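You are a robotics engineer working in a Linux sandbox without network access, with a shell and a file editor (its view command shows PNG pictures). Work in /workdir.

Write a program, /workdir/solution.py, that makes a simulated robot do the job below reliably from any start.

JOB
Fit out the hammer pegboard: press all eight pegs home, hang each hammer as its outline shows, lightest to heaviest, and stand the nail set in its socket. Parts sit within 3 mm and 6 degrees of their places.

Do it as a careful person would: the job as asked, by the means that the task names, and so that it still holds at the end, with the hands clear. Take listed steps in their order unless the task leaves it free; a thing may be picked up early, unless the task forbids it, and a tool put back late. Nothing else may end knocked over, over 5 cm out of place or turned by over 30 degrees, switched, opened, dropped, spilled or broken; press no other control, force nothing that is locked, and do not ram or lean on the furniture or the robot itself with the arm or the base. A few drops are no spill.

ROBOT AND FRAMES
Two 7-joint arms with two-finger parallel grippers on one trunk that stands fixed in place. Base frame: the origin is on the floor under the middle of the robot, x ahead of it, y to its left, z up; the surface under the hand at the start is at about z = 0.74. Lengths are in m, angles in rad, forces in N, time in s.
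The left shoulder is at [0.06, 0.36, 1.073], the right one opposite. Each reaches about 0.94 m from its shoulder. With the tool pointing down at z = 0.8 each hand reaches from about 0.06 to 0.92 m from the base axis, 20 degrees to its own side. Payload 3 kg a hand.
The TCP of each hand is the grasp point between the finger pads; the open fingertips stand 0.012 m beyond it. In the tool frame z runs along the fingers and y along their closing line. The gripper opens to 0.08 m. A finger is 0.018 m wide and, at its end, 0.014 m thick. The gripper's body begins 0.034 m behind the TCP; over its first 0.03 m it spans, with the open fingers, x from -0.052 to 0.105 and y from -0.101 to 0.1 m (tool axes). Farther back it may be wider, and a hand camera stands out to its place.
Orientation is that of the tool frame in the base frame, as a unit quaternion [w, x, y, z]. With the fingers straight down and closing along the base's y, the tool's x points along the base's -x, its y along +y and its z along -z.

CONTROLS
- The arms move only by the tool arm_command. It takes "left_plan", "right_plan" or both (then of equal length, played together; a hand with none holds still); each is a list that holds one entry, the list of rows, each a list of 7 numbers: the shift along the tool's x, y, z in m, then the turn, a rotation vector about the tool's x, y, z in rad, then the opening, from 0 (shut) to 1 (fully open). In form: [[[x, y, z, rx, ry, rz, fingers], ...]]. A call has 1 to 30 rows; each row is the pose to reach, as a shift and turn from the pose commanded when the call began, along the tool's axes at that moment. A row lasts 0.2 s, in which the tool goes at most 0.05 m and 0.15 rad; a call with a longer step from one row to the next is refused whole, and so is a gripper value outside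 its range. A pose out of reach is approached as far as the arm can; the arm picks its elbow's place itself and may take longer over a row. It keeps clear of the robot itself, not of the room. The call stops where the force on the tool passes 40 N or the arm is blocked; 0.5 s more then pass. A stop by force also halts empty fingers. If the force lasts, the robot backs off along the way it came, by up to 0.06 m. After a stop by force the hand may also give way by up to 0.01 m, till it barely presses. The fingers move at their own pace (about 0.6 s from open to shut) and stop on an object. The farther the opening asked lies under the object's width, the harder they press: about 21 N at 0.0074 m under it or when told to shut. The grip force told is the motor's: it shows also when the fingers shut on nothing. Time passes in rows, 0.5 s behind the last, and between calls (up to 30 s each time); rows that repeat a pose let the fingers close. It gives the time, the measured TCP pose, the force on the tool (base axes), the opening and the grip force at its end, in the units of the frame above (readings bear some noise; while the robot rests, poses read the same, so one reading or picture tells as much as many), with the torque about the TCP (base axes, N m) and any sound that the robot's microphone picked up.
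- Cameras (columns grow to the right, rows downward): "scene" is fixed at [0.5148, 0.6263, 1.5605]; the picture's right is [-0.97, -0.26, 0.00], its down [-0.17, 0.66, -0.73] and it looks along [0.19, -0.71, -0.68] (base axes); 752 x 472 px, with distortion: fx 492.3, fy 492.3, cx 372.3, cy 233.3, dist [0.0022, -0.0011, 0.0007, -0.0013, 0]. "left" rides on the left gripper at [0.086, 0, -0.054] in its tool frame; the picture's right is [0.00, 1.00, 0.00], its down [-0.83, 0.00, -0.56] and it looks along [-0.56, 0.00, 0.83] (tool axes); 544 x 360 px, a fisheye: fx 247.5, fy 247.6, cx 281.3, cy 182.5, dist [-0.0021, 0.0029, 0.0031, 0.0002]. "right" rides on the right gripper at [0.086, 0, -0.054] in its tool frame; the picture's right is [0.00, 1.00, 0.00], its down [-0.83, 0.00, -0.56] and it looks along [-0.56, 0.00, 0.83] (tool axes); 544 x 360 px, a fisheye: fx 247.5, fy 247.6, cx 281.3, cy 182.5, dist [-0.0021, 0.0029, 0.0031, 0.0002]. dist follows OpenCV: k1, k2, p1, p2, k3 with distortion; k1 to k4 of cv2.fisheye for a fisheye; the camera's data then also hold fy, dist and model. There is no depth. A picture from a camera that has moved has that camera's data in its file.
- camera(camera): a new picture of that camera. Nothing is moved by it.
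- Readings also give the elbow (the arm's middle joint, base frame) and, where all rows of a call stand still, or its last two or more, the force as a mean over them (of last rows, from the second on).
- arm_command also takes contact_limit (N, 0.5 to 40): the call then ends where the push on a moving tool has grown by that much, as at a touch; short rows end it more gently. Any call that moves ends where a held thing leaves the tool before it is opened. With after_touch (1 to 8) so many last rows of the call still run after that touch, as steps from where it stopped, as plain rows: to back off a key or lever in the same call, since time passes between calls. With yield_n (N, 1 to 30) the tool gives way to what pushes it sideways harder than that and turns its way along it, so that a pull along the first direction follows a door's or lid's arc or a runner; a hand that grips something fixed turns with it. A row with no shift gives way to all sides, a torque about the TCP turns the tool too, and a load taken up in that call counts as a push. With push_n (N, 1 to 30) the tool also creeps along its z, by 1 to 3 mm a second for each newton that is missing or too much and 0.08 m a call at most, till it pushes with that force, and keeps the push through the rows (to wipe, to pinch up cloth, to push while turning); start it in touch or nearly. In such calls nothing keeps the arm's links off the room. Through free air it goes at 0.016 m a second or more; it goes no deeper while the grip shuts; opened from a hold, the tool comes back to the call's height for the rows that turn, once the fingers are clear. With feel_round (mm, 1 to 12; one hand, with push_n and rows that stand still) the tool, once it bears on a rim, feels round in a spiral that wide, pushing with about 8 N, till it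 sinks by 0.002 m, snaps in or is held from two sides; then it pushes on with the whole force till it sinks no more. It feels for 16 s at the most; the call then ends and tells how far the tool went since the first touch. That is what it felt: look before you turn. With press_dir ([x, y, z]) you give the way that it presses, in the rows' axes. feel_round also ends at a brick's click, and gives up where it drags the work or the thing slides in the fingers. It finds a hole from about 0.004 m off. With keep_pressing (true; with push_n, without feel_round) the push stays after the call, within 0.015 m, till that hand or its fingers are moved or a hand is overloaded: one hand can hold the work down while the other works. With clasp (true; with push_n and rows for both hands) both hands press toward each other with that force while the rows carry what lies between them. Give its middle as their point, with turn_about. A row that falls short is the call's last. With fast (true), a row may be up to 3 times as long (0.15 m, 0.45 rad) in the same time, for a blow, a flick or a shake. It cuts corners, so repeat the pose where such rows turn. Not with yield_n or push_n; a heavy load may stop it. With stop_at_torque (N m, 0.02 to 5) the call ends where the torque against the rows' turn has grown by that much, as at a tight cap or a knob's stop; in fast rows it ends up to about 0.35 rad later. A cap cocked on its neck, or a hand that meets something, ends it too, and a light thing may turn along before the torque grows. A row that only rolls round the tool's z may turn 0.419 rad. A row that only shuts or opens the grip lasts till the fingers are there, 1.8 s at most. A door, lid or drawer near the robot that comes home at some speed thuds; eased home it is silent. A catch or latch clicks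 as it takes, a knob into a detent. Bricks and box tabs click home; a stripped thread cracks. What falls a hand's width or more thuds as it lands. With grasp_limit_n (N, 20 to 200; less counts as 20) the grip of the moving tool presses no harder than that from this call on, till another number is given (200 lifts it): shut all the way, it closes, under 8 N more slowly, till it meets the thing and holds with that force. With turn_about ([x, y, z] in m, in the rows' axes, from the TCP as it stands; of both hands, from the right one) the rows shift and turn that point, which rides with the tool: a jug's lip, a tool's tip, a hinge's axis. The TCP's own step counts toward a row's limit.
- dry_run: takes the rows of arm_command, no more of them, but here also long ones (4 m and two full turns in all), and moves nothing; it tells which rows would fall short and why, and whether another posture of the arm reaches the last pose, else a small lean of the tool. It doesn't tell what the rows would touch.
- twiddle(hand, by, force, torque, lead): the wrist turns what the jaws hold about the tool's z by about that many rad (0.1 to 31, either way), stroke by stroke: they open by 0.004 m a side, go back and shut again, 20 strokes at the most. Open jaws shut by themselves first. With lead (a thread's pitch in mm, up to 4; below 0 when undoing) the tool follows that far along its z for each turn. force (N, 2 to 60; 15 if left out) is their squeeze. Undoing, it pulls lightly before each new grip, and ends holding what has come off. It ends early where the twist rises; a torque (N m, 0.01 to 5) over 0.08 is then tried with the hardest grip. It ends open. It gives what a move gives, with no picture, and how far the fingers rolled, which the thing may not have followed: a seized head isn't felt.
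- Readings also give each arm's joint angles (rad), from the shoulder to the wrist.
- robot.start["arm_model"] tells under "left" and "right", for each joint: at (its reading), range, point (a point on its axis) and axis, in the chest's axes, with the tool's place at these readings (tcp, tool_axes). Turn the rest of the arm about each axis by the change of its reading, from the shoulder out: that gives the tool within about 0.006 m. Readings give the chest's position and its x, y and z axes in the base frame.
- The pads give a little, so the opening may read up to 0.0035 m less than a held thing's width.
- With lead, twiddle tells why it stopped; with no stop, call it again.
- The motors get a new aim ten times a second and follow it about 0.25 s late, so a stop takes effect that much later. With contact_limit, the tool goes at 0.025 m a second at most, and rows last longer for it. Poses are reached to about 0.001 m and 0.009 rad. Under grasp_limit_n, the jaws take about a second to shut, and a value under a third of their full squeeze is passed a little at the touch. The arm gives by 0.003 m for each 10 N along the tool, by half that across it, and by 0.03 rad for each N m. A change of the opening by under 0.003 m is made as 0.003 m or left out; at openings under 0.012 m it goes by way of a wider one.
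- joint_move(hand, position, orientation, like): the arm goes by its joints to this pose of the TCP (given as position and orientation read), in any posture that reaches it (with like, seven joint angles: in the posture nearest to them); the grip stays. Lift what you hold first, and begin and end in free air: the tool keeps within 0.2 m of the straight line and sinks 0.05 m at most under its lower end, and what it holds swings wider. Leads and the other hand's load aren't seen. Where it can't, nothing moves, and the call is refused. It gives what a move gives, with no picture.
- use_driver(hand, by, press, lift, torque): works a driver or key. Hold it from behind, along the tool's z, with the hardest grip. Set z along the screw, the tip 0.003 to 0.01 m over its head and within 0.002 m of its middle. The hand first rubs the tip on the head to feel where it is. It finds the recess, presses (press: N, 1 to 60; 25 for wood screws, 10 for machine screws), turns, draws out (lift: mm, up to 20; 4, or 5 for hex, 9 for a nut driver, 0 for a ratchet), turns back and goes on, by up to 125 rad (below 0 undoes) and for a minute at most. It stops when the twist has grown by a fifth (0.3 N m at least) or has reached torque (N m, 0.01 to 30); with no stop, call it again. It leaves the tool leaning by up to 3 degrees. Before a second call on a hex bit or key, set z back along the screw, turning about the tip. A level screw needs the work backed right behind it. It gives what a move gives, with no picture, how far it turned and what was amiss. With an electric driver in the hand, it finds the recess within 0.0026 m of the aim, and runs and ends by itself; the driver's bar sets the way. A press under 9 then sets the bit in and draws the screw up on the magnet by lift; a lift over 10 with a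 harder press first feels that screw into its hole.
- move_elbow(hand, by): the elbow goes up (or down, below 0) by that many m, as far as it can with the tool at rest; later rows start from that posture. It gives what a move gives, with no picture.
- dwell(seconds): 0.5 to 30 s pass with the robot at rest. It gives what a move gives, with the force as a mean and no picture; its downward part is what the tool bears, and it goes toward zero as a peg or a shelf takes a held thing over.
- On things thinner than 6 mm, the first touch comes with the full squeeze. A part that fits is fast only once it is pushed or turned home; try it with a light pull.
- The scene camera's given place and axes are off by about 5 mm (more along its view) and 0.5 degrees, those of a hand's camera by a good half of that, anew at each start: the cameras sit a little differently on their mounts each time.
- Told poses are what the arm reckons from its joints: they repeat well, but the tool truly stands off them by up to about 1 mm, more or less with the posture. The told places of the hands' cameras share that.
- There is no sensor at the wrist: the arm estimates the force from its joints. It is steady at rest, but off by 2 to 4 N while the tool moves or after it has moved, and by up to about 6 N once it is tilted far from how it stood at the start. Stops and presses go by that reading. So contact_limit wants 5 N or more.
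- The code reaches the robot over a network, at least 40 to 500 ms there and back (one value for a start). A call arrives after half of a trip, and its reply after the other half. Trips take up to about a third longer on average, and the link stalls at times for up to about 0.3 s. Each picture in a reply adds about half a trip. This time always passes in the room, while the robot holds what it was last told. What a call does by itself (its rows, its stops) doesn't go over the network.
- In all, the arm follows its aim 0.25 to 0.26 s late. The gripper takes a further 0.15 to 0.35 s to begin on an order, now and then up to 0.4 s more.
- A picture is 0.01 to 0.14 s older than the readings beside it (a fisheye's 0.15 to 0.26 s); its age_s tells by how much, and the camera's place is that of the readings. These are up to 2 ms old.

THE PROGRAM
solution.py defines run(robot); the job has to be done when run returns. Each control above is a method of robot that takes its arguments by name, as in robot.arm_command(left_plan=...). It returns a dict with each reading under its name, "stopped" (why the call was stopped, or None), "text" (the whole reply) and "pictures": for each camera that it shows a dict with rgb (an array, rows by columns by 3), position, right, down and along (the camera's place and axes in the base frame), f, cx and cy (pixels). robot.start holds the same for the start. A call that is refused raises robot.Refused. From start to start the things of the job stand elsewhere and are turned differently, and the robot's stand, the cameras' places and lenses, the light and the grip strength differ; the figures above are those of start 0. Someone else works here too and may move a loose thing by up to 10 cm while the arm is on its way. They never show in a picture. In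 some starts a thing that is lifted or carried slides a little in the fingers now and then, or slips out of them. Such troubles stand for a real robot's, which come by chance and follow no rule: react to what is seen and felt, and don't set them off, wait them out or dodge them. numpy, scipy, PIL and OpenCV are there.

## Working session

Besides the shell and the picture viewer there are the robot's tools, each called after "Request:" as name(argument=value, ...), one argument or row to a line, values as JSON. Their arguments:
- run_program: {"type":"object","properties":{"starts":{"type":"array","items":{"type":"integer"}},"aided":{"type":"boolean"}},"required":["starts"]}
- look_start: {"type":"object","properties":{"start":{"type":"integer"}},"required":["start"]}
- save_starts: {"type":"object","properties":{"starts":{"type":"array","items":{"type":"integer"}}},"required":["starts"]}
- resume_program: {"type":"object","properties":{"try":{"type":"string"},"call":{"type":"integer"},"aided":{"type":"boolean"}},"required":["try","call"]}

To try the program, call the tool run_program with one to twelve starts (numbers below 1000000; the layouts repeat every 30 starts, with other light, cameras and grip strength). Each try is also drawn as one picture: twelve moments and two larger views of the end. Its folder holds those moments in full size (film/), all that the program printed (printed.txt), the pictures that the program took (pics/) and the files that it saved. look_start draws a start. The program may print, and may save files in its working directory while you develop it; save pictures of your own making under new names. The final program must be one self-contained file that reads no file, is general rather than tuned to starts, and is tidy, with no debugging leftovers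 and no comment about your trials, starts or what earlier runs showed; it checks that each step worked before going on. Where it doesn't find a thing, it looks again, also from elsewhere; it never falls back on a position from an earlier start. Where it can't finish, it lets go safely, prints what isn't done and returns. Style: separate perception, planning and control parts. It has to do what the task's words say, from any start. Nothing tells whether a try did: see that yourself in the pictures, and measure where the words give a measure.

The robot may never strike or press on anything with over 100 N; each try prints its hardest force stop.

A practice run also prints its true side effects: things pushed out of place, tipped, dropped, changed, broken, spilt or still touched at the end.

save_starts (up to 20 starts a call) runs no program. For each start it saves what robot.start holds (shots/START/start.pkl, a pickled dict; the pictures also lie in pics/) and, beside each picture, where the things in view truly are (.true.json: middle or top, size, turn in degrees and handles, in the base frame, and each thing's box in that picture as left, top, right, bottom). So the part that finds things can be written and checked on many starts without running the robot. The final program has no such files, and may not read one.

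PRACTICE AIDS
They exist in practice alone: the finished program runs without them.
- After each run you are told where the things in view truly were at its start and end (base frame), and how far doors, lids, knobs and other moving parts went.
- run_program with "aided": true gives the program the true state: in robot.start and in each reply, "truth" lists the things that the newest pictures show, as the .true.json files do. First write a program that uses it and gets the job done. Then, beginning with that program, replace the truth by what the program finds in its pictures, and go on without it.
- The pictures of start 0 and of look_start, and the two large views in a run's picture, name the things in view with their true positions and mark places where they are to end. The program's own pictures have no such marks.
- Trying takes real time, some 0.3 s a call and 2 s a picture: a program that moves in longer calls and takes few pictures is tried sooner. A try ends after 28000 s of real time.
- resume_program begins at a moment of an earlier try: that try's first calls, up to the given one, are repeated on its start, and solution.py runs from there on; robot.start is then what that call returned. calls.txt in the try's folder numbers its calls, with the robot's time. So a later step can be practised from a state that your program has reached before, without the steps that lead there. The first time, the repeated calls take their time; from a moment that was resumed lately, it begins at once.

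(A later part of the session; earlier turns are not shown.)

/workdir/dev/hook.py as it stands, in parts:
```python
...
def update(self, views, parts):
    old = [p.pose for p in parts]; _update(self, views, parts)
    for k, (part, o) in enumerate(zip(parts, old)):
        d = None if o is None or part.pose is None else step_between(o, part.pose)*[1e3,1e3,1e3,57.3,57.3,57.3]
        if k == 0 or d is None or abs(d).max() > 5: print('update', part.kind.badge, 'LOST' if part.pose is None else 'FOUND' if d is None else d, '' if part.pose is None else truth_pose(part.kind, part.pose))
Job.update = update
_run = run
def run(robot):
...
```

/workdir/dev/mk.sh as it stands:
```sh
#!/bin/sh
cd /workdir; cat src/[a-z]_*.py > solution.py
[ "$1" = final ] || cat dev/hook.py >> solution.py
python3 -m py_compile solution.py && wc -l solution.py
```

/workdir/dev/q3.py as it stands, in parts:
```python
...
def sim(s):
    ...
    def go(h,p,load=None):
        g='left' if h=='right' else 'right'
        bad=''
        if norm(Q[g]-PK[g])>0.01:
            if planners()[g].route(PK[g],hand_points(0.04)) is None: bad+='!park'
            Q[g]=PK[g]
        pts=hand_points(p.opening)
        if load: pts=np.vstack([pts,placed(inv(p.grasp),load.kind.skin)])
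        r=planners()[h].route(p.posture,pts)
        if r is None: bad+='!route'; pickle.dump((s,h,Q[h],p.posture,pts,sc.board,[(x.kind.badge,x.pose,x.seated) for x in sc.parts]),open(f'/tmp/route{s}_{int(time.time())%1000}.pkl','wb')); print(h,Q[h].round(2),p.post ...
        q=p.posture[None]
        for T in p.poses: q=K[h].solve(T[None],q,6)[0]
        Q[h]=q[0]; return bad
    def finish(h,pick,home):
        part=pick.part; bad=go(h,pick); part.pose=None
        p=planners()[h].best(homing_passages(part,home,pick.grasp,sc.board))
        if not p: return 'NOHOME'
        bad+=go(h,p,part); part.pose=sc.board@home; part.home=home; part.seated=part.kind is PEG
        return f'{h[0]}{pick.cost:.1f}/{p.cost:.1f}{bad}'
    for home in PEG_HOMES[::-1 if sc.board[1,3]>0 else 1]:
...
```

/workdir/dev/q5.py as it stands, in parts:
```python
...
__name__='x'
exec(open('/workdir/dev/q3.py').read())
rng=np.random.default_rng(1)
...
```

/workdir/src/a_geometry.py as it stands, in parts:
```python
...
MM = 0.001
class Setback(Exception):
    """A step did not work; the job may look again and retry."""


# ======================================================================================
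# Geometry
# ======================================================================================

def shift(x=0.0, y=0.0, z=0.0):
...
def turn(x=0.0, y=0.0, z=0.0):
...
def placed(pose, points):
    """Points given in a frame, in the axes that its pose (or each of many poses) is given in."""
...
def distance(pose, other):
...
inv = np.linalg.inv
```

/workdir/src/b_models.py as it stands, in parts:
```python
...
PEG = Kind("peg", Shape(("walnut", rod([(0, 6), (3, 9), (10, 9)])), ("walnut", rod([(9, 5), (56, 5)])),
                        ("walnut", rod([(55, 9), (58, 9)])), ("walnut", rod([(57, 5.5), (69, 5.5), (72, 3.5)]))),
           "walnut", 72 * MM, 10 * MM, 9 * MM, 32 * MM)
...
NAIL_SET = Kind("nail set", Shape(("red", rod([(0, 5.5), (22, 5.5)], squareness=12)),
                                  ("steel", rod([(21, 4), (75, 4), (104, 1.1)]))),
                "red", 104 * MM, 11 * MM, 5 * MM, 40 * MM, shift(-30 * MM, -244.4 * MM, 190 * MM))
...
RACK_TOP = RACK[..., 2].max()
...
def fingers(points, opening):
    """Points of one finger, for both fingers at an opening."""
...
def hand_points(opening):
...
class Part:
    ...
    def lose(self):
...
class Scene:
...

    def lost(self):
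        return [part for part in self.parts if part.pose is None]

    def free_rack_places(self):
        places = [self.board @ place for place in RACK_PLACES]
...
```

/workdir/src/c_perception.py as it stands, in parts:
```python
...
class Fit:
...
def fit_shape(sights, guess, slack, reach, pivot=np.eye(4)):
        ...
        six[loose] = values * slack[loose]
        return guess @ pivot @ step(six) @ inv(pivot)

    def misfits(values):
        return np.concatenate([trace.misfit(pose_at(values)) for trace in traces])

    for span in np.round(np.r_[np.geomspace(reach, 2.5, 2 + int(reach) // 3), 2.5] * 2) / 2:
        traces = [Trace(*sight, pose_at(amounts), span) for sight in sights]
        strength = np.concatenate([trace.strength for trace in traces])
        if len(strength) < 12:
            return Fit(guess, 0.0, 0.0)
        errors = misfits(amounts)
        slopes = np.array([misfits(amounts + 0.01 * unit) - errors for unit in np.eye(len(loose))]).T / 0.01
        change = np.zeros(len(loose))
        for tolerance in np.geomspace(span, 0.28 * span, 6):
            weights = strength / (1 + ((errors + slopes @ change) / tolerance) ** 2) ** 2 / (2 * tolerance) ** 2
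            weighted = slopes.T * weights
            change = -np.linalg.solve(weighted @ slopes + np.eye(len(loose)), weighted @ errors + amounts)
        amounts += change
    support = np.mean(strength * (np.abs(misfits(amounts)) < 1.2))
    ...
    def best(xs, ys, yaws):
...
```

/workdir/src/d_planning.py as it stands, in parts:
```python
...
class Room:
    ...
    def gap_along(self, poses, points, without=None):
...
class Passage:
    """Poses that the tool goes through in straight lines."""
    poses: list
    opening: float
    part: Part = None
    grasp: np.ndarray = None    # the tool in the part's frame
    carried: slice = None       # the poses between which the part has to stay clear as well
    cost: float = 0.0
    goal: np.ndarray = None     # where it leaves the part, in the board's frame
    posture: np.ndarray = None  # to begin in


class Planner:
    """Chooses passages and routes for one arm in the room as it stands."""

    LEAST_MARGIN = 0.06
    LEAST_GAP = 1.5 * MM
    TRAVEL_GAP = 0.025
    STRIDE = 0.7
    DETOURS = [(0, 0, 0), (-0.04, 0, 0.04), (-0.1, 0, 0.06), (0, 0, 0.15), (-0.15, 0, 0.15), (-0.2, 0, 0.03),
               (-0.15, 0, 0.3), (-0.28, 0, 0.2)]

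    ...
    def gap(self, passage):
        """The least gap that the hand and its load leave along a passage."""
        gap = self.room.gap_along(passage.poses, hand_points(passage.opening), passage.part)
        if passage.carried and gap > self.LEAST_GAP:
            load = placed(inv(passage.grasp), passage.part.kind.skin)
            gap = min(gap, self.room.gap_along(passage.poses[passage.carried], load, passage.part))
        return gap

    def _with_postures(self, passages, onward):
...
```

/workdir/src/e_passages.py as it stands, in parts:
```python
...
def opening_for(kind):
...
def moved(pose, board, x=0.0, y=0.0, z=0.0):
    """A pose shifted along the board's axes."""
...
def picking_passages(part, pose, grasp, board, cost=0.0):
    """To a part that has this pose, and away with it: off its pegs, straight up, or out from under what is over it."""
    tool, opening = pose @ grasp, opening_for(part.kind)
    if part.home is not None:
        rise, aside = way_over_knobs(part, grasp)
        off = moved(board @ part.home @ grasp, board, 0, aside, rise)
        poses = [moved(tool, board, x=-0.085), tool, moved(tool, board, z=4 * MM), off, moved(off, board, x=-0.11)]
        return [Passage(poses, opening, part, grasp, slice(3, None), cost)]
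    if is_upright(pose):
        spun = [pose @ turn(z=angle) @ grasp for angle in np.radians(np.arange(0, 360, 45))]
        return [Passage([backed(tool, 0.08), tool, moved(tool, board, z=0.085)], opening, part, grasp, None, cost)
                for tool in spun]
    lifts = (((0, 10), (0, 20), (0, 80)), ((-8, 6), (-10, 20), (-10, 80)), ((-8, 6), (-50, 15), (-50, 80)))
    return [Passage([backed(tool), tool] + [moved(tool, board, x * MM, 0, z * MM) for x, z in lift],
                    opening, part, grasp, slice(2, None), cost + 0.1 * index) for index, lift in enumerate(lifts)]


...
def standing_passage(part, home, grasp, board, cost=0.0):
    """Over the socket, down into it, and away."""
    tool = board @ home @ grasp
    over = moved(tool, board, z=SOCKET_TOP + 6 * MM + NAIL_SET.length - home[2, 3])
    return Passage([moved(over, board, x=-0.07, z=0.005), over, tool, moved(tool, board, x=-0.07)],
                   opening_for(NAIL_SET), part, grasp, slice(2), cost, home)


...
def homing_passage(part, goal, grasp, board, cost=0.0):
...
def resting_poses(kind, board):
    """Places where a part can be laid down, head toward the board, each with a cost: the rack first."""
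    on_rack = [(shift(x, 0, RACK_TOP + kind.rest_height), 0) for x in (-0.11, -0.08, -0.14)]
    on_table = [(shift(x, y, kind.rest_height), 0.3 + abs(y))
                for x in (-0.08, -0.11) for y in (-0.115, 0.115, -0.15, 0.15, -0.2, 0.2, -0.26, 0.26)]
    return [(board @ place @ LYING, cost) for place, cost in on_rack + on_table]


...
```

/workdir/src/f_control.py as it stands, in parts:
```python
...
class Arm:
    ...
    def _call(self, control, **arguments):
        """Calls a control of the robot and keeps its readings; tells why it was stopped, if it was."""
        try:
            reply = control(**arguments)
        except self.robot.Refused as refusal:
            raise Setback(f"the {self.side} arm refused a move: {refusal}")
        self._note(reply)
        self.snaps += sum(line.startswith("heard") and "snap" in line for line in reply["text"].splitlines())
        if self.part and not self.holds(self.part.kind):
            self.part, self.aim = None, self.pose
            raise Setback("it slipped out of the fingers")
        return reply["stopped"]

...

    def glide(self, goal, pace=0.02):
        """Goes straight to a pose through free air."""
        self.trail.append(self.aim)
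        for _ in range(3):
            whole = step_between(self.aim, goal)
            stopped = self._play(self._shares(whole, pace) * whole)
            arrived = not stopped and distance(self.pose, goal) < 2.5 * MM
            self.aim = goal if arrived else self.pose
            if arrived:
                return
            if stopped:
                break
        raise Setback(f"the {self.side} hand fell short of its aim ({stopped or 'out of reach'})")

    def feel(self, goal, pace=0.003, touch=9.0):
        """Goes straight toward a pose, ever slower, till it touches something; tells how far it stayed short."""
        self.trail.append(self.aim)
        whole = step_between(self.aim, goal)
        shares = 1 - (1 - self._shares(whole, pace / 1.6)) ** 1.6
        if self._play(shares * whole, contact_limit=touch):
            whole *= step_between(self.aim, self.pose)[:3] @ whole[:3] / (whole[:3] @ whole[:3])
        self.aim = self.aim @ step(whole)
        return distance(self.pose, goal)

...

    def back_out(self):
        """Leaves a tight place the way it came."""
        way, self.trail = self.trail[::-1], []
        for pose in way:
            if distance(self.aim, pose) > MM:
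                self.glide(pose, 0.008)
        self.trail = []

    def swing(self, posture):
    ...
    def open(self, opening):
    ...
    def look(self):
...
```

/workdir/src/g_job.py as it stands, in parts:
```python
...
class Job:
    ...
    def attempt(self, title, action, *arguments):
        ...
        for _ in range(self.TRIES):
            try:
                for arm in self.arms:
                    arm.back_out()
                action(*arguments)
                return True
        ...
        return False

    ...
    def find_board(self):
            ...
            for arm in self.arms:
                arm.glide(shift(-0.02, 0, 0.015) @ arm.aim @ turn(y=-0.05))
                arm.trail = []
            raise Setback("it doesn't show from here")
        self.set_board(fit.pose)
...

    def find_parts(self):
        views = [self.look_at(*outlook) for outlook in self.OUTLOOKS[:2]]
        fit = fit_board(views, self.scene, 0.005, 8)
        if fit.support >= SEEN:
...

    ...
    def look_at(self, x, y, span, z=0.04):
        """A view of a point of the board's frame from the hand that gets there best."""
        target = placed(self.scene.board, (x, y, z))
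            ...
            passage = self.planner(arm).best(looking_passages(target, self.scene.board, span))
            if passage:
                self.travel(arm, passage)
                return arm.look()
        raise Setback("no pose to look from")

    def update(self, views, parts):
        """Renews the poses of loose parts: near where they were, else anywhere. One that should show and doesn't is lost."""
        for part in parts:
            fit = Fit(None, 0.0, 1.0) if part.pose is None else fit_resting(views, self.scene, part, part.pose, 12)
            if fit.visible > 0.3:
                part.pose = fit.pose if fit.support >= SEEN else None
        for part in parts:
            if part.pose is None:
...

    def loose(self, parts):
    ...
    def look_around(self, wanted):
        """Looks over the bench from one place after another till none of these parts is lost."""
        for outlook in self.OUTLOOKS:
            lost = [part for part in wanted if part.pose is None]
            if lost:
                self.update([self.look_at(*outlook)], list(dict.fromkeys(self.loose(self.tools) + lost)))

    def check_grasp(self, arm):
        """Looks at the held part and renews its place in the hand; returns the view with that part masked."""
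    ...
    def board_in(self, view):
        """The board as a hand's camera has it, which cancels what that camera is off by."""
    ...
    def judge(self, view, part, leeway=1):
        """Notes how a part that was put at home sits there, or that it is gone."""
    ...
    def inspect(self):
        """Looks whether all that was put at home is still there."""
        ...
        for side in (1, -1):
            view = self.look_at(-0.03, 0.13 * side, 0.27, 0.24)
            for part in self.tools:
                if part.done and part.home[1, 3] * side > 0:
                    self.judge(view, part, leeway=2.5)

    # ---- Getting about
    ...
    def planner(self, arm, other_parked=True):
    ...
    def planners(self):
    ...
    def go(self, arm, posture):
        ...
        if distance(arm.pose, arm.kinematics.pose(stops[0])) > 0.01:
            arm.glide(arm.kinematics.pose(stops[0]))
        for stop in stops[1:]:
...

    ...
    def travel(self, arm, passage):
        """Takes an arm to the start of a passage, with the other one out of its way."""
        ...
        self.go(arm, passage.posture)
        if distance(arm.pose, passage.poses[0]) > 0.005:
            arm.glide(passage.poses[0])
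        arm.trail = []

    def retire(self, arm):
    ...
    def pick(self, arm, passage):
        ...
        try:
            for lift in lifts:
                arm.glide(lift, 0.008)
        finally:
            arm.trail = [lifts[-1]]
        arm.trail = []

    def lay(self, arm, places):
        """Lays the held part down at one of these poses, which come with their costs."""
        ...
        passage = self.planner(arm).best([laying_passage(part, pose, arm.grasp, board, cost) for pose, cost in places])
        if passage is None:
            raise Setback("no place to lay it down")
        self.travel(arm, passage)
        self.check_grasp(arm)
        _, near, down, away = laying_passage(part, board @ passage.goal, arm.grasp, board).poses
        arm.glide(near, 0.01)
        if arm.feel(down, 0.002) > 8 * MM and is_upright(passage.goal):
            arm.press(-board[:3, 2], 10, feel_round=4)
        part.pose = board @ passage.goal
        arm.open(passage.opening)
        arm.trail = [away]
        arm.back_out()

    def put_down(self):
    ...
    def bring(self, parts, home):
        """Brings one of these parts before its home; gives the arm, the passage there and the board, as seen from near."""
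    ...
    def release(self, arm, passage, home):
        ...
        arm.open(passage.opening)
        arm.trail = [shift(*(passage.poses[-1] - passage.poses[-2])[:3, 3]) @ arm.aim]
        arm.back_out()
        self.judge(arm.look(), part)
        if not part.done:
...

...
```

```bash
cd /workdir && python3 - <<'E'
def sub(f,a,b,n=1):
    s=open(f).read(); assert s.count(a)==n,(f,a,s.count(a)); open(f,'w').write(s.replace(a,b))
sub('src/a_geometry.py','''    """A step did not work; the job may look again and retry."""
''','''    """A step did not work; the job may look again and retry."""


class Slip(Setback):
    """A part has left the fingers."""
''')
sub('src/b_models.py','''    def lost(self):
        return [part for part in self.parts if part.pose is None]

''','')
f='src/f_control.py'
sub(f,'raise Setback("it slipped out of the fingers")','raise Slip("it slipped out of the fingers")')
sub(f,'''    def glide(self, goal, pace=0.02):
        """Goes straight to a pose through free air."""
        self.trail.append(self.aim)
        for _ in range(3):''','''    def _reach(self, goal, pace):
        for _ in range(3):''')
sub(f,'''    def feel(self''','''    def glide(self, goal, pace=0.02):
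        """Goes straight to a pose through free air."""
        self.trail.append(self.aim)
        self._reach(goal, pace)

    def feel(self''')
sub(f,'''    def back_out(self):
        """Leaves a tight place the way it came."""
        way, self.trail = self.trail[::-1], []
        for pose in way:
            if distance(self.aim, pose) > MM:
                self.glide(pose, 0.008)
        self.trail = []
''','''    def leave(self, *way):
        """Gets out of a tight place: through these poses, else the way it came."""
        self.trail = list(way[::-1]) or self.trail
        while self.trail:
            goal = self.trail.pop()
            try:
                self._reach(goal, 0.008)
            except Slip:
                self.trail.append(goal)
                raise
''')
f='src/e_passages.py'
sub(f,'''    return Passage([moved(over, board, x=-0.07, z=0.005), over, tool, moved(tool, board, x=-0.07)],
                   opening_for(NAIL_SET), part, grasp, slice(2), cost, home)''',
'''    poses = [moved(over, board, x=-0.075), moved(over, board, x=-0.03), over, tool, moved(tool, board, x=-0.07)]
    return Passage(poses, opening_for(NAIL_SET), part, grasp, slice(3), cost, home)''')
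sub(f,'''    on_rack = [(shift(x, 0, RACK_TOP + kind.rest_height), 0) for x in (-0.11, -0.08, -0.14)]
    on_table = [(shift(x, y, kind.rest_height), 0.3 + abs(y))''','''    height = max(kind.rest_height, 9 * MM)
    on_rack = [(shift(x, 0, RACK_TOP + height), 0) for x in (-0.11, -0.08, -0.14)]
    on_table = [(shift(x, y, height), 0.3 + abs(y))''')
f='src/g_job.py'
sub(f,'''                    arm.back_out()
                action''','''                    arm.leave()
                action''')
sub(f,'''                arm.glide(shift(-0.02, 0, 0.015) @ arm.aim @ turn(y=-0.05))
                arm.trail = []
''','''                arm.leave(shift(-0.02, 0, 0.015) @ arm.aim @ turn(y=-0.05))
''')
sub(f,'''        if distance(arm.pose, passage.poses[0]) > 0.005:
            arm.glide(passage.poses[0])
        arm.trail = []
''','''        if distance(arm.pose, passage.poses[0]) > 0.005:
            arm.leave(passage.poses[0])
''')
sub(f,"            arm.glide(arm.kinematics.pose(stops[0]))","            arm.leave(arm.kinematics.pose(stops[0]))")
sub(f,'''        try:
            for lift in lifts:
                arm.glide(lift, 0.008)
        finally:
            arm.trail = [lifts[-1]]
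        arm.trail = []
''','''        arm.leave(*lifts)
''')
sub(f,'''        arm.trail = [away]
        arm.back_out()
''','''        arm.leave(away)
''')
sub(f,'''        arm.trail = [shift(*(passage.poses[-1] - passage.poses[-2])[:3, 3]) @ arm.aim]
        arm.back_out()
''','''        arm.leave(shift(*(passage.poses[-1] - passage.poses[-2])[:3, 3]) @ arm.aim)
''')
sub(f,"        arm.back_out()\n","        arm.leave()\n")
sub(f,'''        if passage:
            self.travel(arm, passage)
            self.check_grasp(arm)
            passage = homing_passage(arm.part, passage.goal, arm.grasp, self.scene.board)
            if self.planner(arm).gap(passage) < MM:
                raise Setback("it has slid in the fingers")
        else:
            self.put_down()
            raise Setback("no way home in that grasp")
        arm.glide(passage.poses[1])
        board = self.board_in(self.check_grasp(arm))
''','''        if passage is None:
            self.put_down()
            raise Setback("no way home in that grasp")
        self.travel(arm, passage)
        arm.glide(passage.poses[1])
        board = self.board_in(self.check_grasp(arm))
        if self.planner(arm).gap(homing_passage(arm.part, passage.goal, arm.grasp, self.scene.board)) < 0:
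            raise Setback("it has slid in the fingers")
''')
sub(f,'''        if part.home is not None:
            part.lose()
        arm, passage, board = self.bring([part], part.kind.home)
        _, over, home, _ = passage.poses
''','''        if part.home is not None:
            self.inspect()
            return
        arm, passage, board = self.bring([part], part.kind.home)
        _, _, over, home, _ = passage.poses
''')
sub(f,'''        views = [self.look_at(*outlook) for outlook in self.OUTLOOKS[:2]]
''','''        views = [view for outlook in self.OUTLOOKS[:2] for view in self.look_at(*outlook)]
''')
sub(f,'''        """A view of a point of the board's frame from the hand that gets there best."""''','''        """A list with a hand's view of a point of the board's frame, empty if no hand gets there."""''')
sub(f,'''                return arm.look()
        raise Setback("no pose to look from")
''','''                return [arm.look()]
        return []
''')
sub(f,'''        for outlook in self.OUTLOOKS:
            lost = [part for part in wanted if part.pose is None]
            if lost:
                self.update([self.look_at(*outlook)], list(dict.fromkeys(self.loose(self.tools) + lost)))
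''','''        for count, outlook in enumerate(self.OUTLOOKS):
            lost = [part for part in wanted if part.pose is None]
            if lost and (count < 2 or lost == wanted):
                self.update(self.look_at(*outlook), list(dict.fromkeys(self.loose(self.tools) + lost)))
''')
sub(f,'''            view = self.look_at(-0.03, 0.13 * side, 0.27, 0.24)
            for part in self.tools:
                if part.done and part.home[1, 3] * side > 0:
                    self.judge(view, part, leeway=2.5)
''','''            for view, part in product(self.look_at(-0.03, 0.13 * side, 0.27, 0.24), self.tools):
                if part.home is not None and part.home[1, 3] * side > 0:
                    self.judge(view, part, leeway=2.5)
''')
sub(f,"if fit.visible > 0.3:\n                part.pose","if fit.visible > 0.2:\n                part.pose")
sub('src/c_perception.py','''        strength = np.concatenate([trace.strength for trace in traces])
        if len(strength) < 12:
            return Fit(guess, 0.0, 0.0)
''','''        if sum(len(trace.points) for trace in traces) < 12:
            return Fit(guess, 0.0, 0.0)
        strength = np.concatenate([trace.strength for trace in traces])
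''')
sub('dev/q3.py',"part.seated=part.kind is PEG","part.done=True")
sub('dev/q3.py',"x.seated","x.done")
sub('dev/q3.py',"return f'{h[0]}{pick.cost:.1f}/{p.cost:.1f}{bad}'","return f'{h[0]}{pick.cost:.1f}/{p.cost:.1f}{bad}'+('' if part.kind is PEG else f' g{planners()[h].gap(p)*1000:.1f}')")
f='dev/hook.py'
sub(f,"_run = run","""_gap = Planner.gap
def gap(self, p):
    g = _gap(self, p)
    if __import__('sys')._getframe(1).f_code.co_name != 'ranked': print(f'gap {g*1000:.1f}')
    return g
Planner.gap = gap
_fr = fit_resting
def fit_resting(views, scene, part, guess, reach):
    f = _fr(views, scene, part, guess, reach)
    if reach == 12: STATE.setdefault('fr', []).append(f'{part.kind.badge[:2]} {f.support:.2f}/{f.visible:.2f}')
    return f
_run = run""")
sub(f,"    for k, (part, o) in enumerate","    print('seen', STATE.pop('fr', ''))\n    for k, (part, o) in enumerate")
E
dev/mk.sh && python3 dev/q3.py $(seq 0 29) | cut -d'|' -f2-
```

```text
1664 solution.py
 yellow relay r1.1 [-140.    0.] l0.7/0.7 g4.1 | green relay r1.8 [-140.    0.] r0.7/1.0 g3.1 | black relay l1.0 [-140.    0.] r0.7/1.0 g3.1 | white relay l2.7 [-140.    0.] r0.8/1.0 g3.5 | red r0.8/2.2 g1.8 34s
 yellow l1.5/0.8 g4.1 | green relay r1.1 [-140.    0.] r0.7/1.0 g3.1 | black relay l1.0 [-140.    0.] r0.7/1.0 g3.1 | white r1.2/1.0 g3.5 | red r0.8/2.2 g1.8 25s
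 yellow l1.5/0.8 g4.1 | green relay r1.7 [-140.    0.] l0.7/1.0 g3.1 | black l0.9/1.0 g3.1 | white r1.6/1.0 g3.5 | red r0.8/2.0 g1.8 22s
 yellow l1.0/0.8 g4.1 | green relay r1.0 [-140.    0.] l0.7/1.0 g3.1 | black l0.9/1.1 g3.1 | white r1.2/0.9 g3.5 | red r0.8/2.0 g1.8 23s
 yellow l1.0/0.8 g4.1 | green relay r1.0 [-140.    0.] l0.7/1.0 g3.1 | black l1.0/1.0 g3.1 | white relay l2.0 [-140.    0.] r0.7/0.9 g3.5 | red r0.8/1.8 g1.8 23s
 yellow relay r1.1 [-140.    0.] l0.7/0.8 g4.1 | green relay r1.5 [-140.    0.] l0.7/1.0 g3.1 | black l0.9/1.0 g3.1 | white r2.1/1.0 g3.2 | red r0.8/2.0 g1.8 26s
 yellow l1.8/0.8 g4.1 | green r0.8/1.1 g3.1 | black l0.9/1.0 g3.1 | white r2.0/1.0 g3.5 | red r0.8/2.0 g1.8 17s
 yellow l1.1/0.8 g4.1 | green r0.9/1.2 g3.0 | black l0.9/1.1 g3.1 | white r1.3/0.9 g3.5 | red r0.8/2.0 g1.8 19s
 yellow l1.2/0.8 g4.1 | green r1.0/1.1 g3.1 | black l0.9/1.1 g3.1 | white r1.2/0.9 g3.5 | red r0.8/2.0 g1.8 22s
 yellow relay r1.2 [-140.    0.] l0.7/0.8 g4.1 | green r0.8/1.1 g3.1 | black l0.9/1.0 g3.1 | white r1.5/1.0 g3.5 | red r0.8/2.0 g1.8 26s
 yellow relay r1.3 [-140.    0.] l0.7/0.8 g4.1 | green relay r1.0 [-140.    0.] l0.7/1.0 g3.1 | black l0.9/1.1 g3.1 | white r1.3/1.0 g3.5 | red r0.8/2.0 g1.8 28s
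 yellow r0.9/0.9 g4.1 | green r0.8/1.1 g3.0 | black relay l1.0 [-140.    0.] r0.8/1.0 g3.1 | white r1.5/1.1 g3.2 | red r0.8/2.5 g1.8 21s
 yellow relay r1.1 [-140.    0.] l0.7/0.7 g4.1 | green r0.9/1.0 g3.1 | black relay l1.0 [-140.    0.] r0.7/1.0 g3.1 | white r1.2/1.0 g3.5 | red r0.8/2.2 g1.8 24s
 yellow l1.0/0.8 g4.1 | green r0.8/1.2 g3.0 | black l0.9/1.1 g3.1 | white r1.3/1.0 g3.5 | red r0.8/2.0 g1.8 18s
 yellow relay r1.4 [-140.    0.] l0.7/0.8 g4.1 | green r0.8/1.2 g3.0 | black l0.9/1.1 g3.1 | white r1.3/0.9 g3.5 | red r0.8/2.0 g1.8 18s
 yellow relay r1.1 [-140.    0.] l0.8/0.8 g4.1 | green r0.9/1.1 g3.1 | black relay l1.2 [-140.    0.] r0.8/1.1 g3.1 | white r1.3/1.1 g3.5 | red r0.8/2.5 g1.8 19s
 yellow l1.3/0.9 g4.1 | green relay r1.1 [-140.    0.] l0.8/1.1 g3.1 | black l1.0/1.1 g3.1 | white relay l1.2 [-140.    0.] r0.8/0.9 g3.5 | red r0.8/1.7 g1.8 21s
 yellow relay r1.0 [-140.    0.] l0.7/0.8 g4.1 | green relay r1.0 [-140.    0.] l0.7/1.0 g3.1 | black relay l1.1 [-140.    0.] r0.7/1.0 g3.1 | white relay l1.3 [-140.    0.] r0.8/1.0 g3.5 | red r0.8/2.0 g1.8 26s
 yellow l1.1/0.9 g4.1 | green relay r1.3 [-140.    0.] l0.8/1.1 g3.1 | black l1.0/1.1 g3.1 | white relay l0.9 [-140.    0.] r0.8/0.9 g3.5 | red r0.8/1.7 g1.8 22s
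 yellow relay r1.3 [-140.    0.] l0.7/0.8 g4.1 | green relay r1.5 [-140.    0.] l0.7/1.0 g3.1 | black l0.9/1.1 g3.1 | white r1.5/1.0 g3.5 | red r0.8/2.0 g1.8 23s
 yellow relay r1.0 [-140.    0.] l0.7/0.8 g4.1 | green relay r1.2 [-140.    0.] l0.7/1.0 g3.1 | black relay l1.1 [-140.    0.] r0.7/1.0 g3.1 | white r1.7/1.1 g3.2 | red r0.8/2.0 g1.8 22s
 yellow l1.1/0.8 g4.1 | green r0.8/1.1 g3.1 | black l0.9/1.1 g3.1 | white relay l1.2 [-140.    0.] r0.8/0.9 g3.5 | red r0.8/2.0 g1.8 19s
 yellow relay r1.2 [-140.    0.] l0.7/0.8 g4.1 | green r0.8/1.1 g3.1 | black l0.9/1.1 g3.1 | white relay l1.5 [-140.    0.] r0.8/0.9 g3.5 | red r0.8/2.0 g1.8 20s
 yellow l0.9/0.8 g4.1 | green relay r0.9 [-140.    0.] l0.8/1.0 g3.1 | black l1.0/1.0 g3.1 | white l1.2/1.1 g3.5 | red r0.7/1.7 g1.8 18s
 yellow relay r1.0 [-140.    0.] l0.7/0.8 g4.1 | green relay r0.9 [-140.    0.] l0.7/1.0 g3.1 | black relay l1.1 [-140.    0.] r0.7/1.0 g3.1 | white r1.4/1.0 g3.5 | red r0.8/2.0 g1.8 21s
 yellow relay r1.1 [-140.    0.] l0.7/0.7 g4.1 | green r1.0/1.0 g3.1 | black relay l1.0 [-140.    0.] r0.7/1.0 g3.1 | white r1.3/1.0 g3.5 | red r0.8/2.2 g1.8 20s
 yellow relay r1.1 [-140.    0.] l0.7/0.7 g4.1 | green r0.8/1.1 g3.0 | black relay l1.0 [-140.    0.] r0.7/1.0 g3.1 | white relay l2.0 [-140.    0.] r0.8/1.0 g3.5 | red r0.8/2.2 g1.8 22s
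 yellow l1.1/0.8 g4.1 | green r0.8/1.1 g3.1 | black l0.9/1.1 g3.1 | white r1.2/1.0 g3.5 | red r0.8/2.0 g1.8 17s
 yellow l1.4/0.8 g4.1 | green relay r1.6 [-140.    0.] l0.7/1.0 g3.1 | black l0.9/1.1 g3.1 | white relay l1.5 [-140.    0.] r0.8/0.9 g3.5 | red r0.8/2.0 g1.8 22s
 yellow relay r1.1 [-140.    0.] l0.7/0.8 g4.1 | green r0.8/1.1 g3.1 | black l0.9/1.1 g3.1 | white r1.5/1.0 g3.5 | red r0.8/2.0 g1.8 20s
```

```bash
cd /workdir && python3 - <<'E'
def sub(f,a,b,n=1):
    s=open(f).read(); assert s.count(a)==n,(f,a,s.count(a)); open(f,'w').write(s.replace(a,b))
sub('src/d_planning.py','''        gap = self.room.gap_along(passage.poses, hand_points(passage.opening), passage.part)
        if passage.carried and gap > self.LEAST_GAP:
            load = placed(inv(passage.grasp), passage.part.kind.skin)
            gap = min(gap, self.room.gap_along(passage.poses[passage.carried], load, passage.part))
        return gap
''','''        gap = np.inf
        for poses, points in passage.sweeps():
            if gap > 0:
                gap = min(gap, self.room.gap_along(poses, points, passage.part))
        return gap
''')
sub('src/d_planning.py','''    posture: np.ndarray = None  # to begin in
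''','''    posture: np.ndarray = None  # to begin in

    def sweeps(self):
        """Stretches of the way, each with the points of the tool's frame that have to stay clear along it."""
        if self.grasp is None:
            return [(self.poses, hand_points(self.opening))]
        empty, holding = (slice(2), slice(1, None)) if self.goal is None else (slice(-2, None), slice(-1))
        sweeps = [(self.poses[empty], hand_points(self.opening)), (self.poses[holding], hand_points(self.part.kind.width))]
        if self.carried:
            sweeps.append((self.poses[self.carried], placed(inv(self.grasp), self.part.kind.skin)))
        return sweeps
''')
E
dev/mk.sh && python3 dev/q3.py 0 11
```

```text
1674 solution.py
0: l0.6/0.5 l0.5/0.5 l0.7/0.3 l0.5/0.3 l0.6/0.4 r0.5/0.6 r1.5/0.6 r0.9/1.0 | yellow relay r1.1 [-140.    0.] l0.7/0.7 g4.1 | green relay r1.8 [-140.    0.] r0.7/1.0 g3.1 | black relay l1.0 [-140.    0.] r0.7/1.0 g3.1 | white relay l2.7 [-140.    0.] r0.8/1.0 g3.5 | red r1.0/1.2 g6.0 24s
11: r0.5/0.4 r0.4/0.3 r0.6/0.3 r0.5/0.4 r0.6/0.6 r0.6/0.5 r1.7/0.6 r0.8/1.4 | yellow r0.9/0.9 g4.1 | green r0.8/1.1 g3.0 | black relay l1.0 [-140.    0.] r0.8/1.0 g3.1 | white r1.5/1.1 g3.2 | red r1.0/1.4 g6.0 19s
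```

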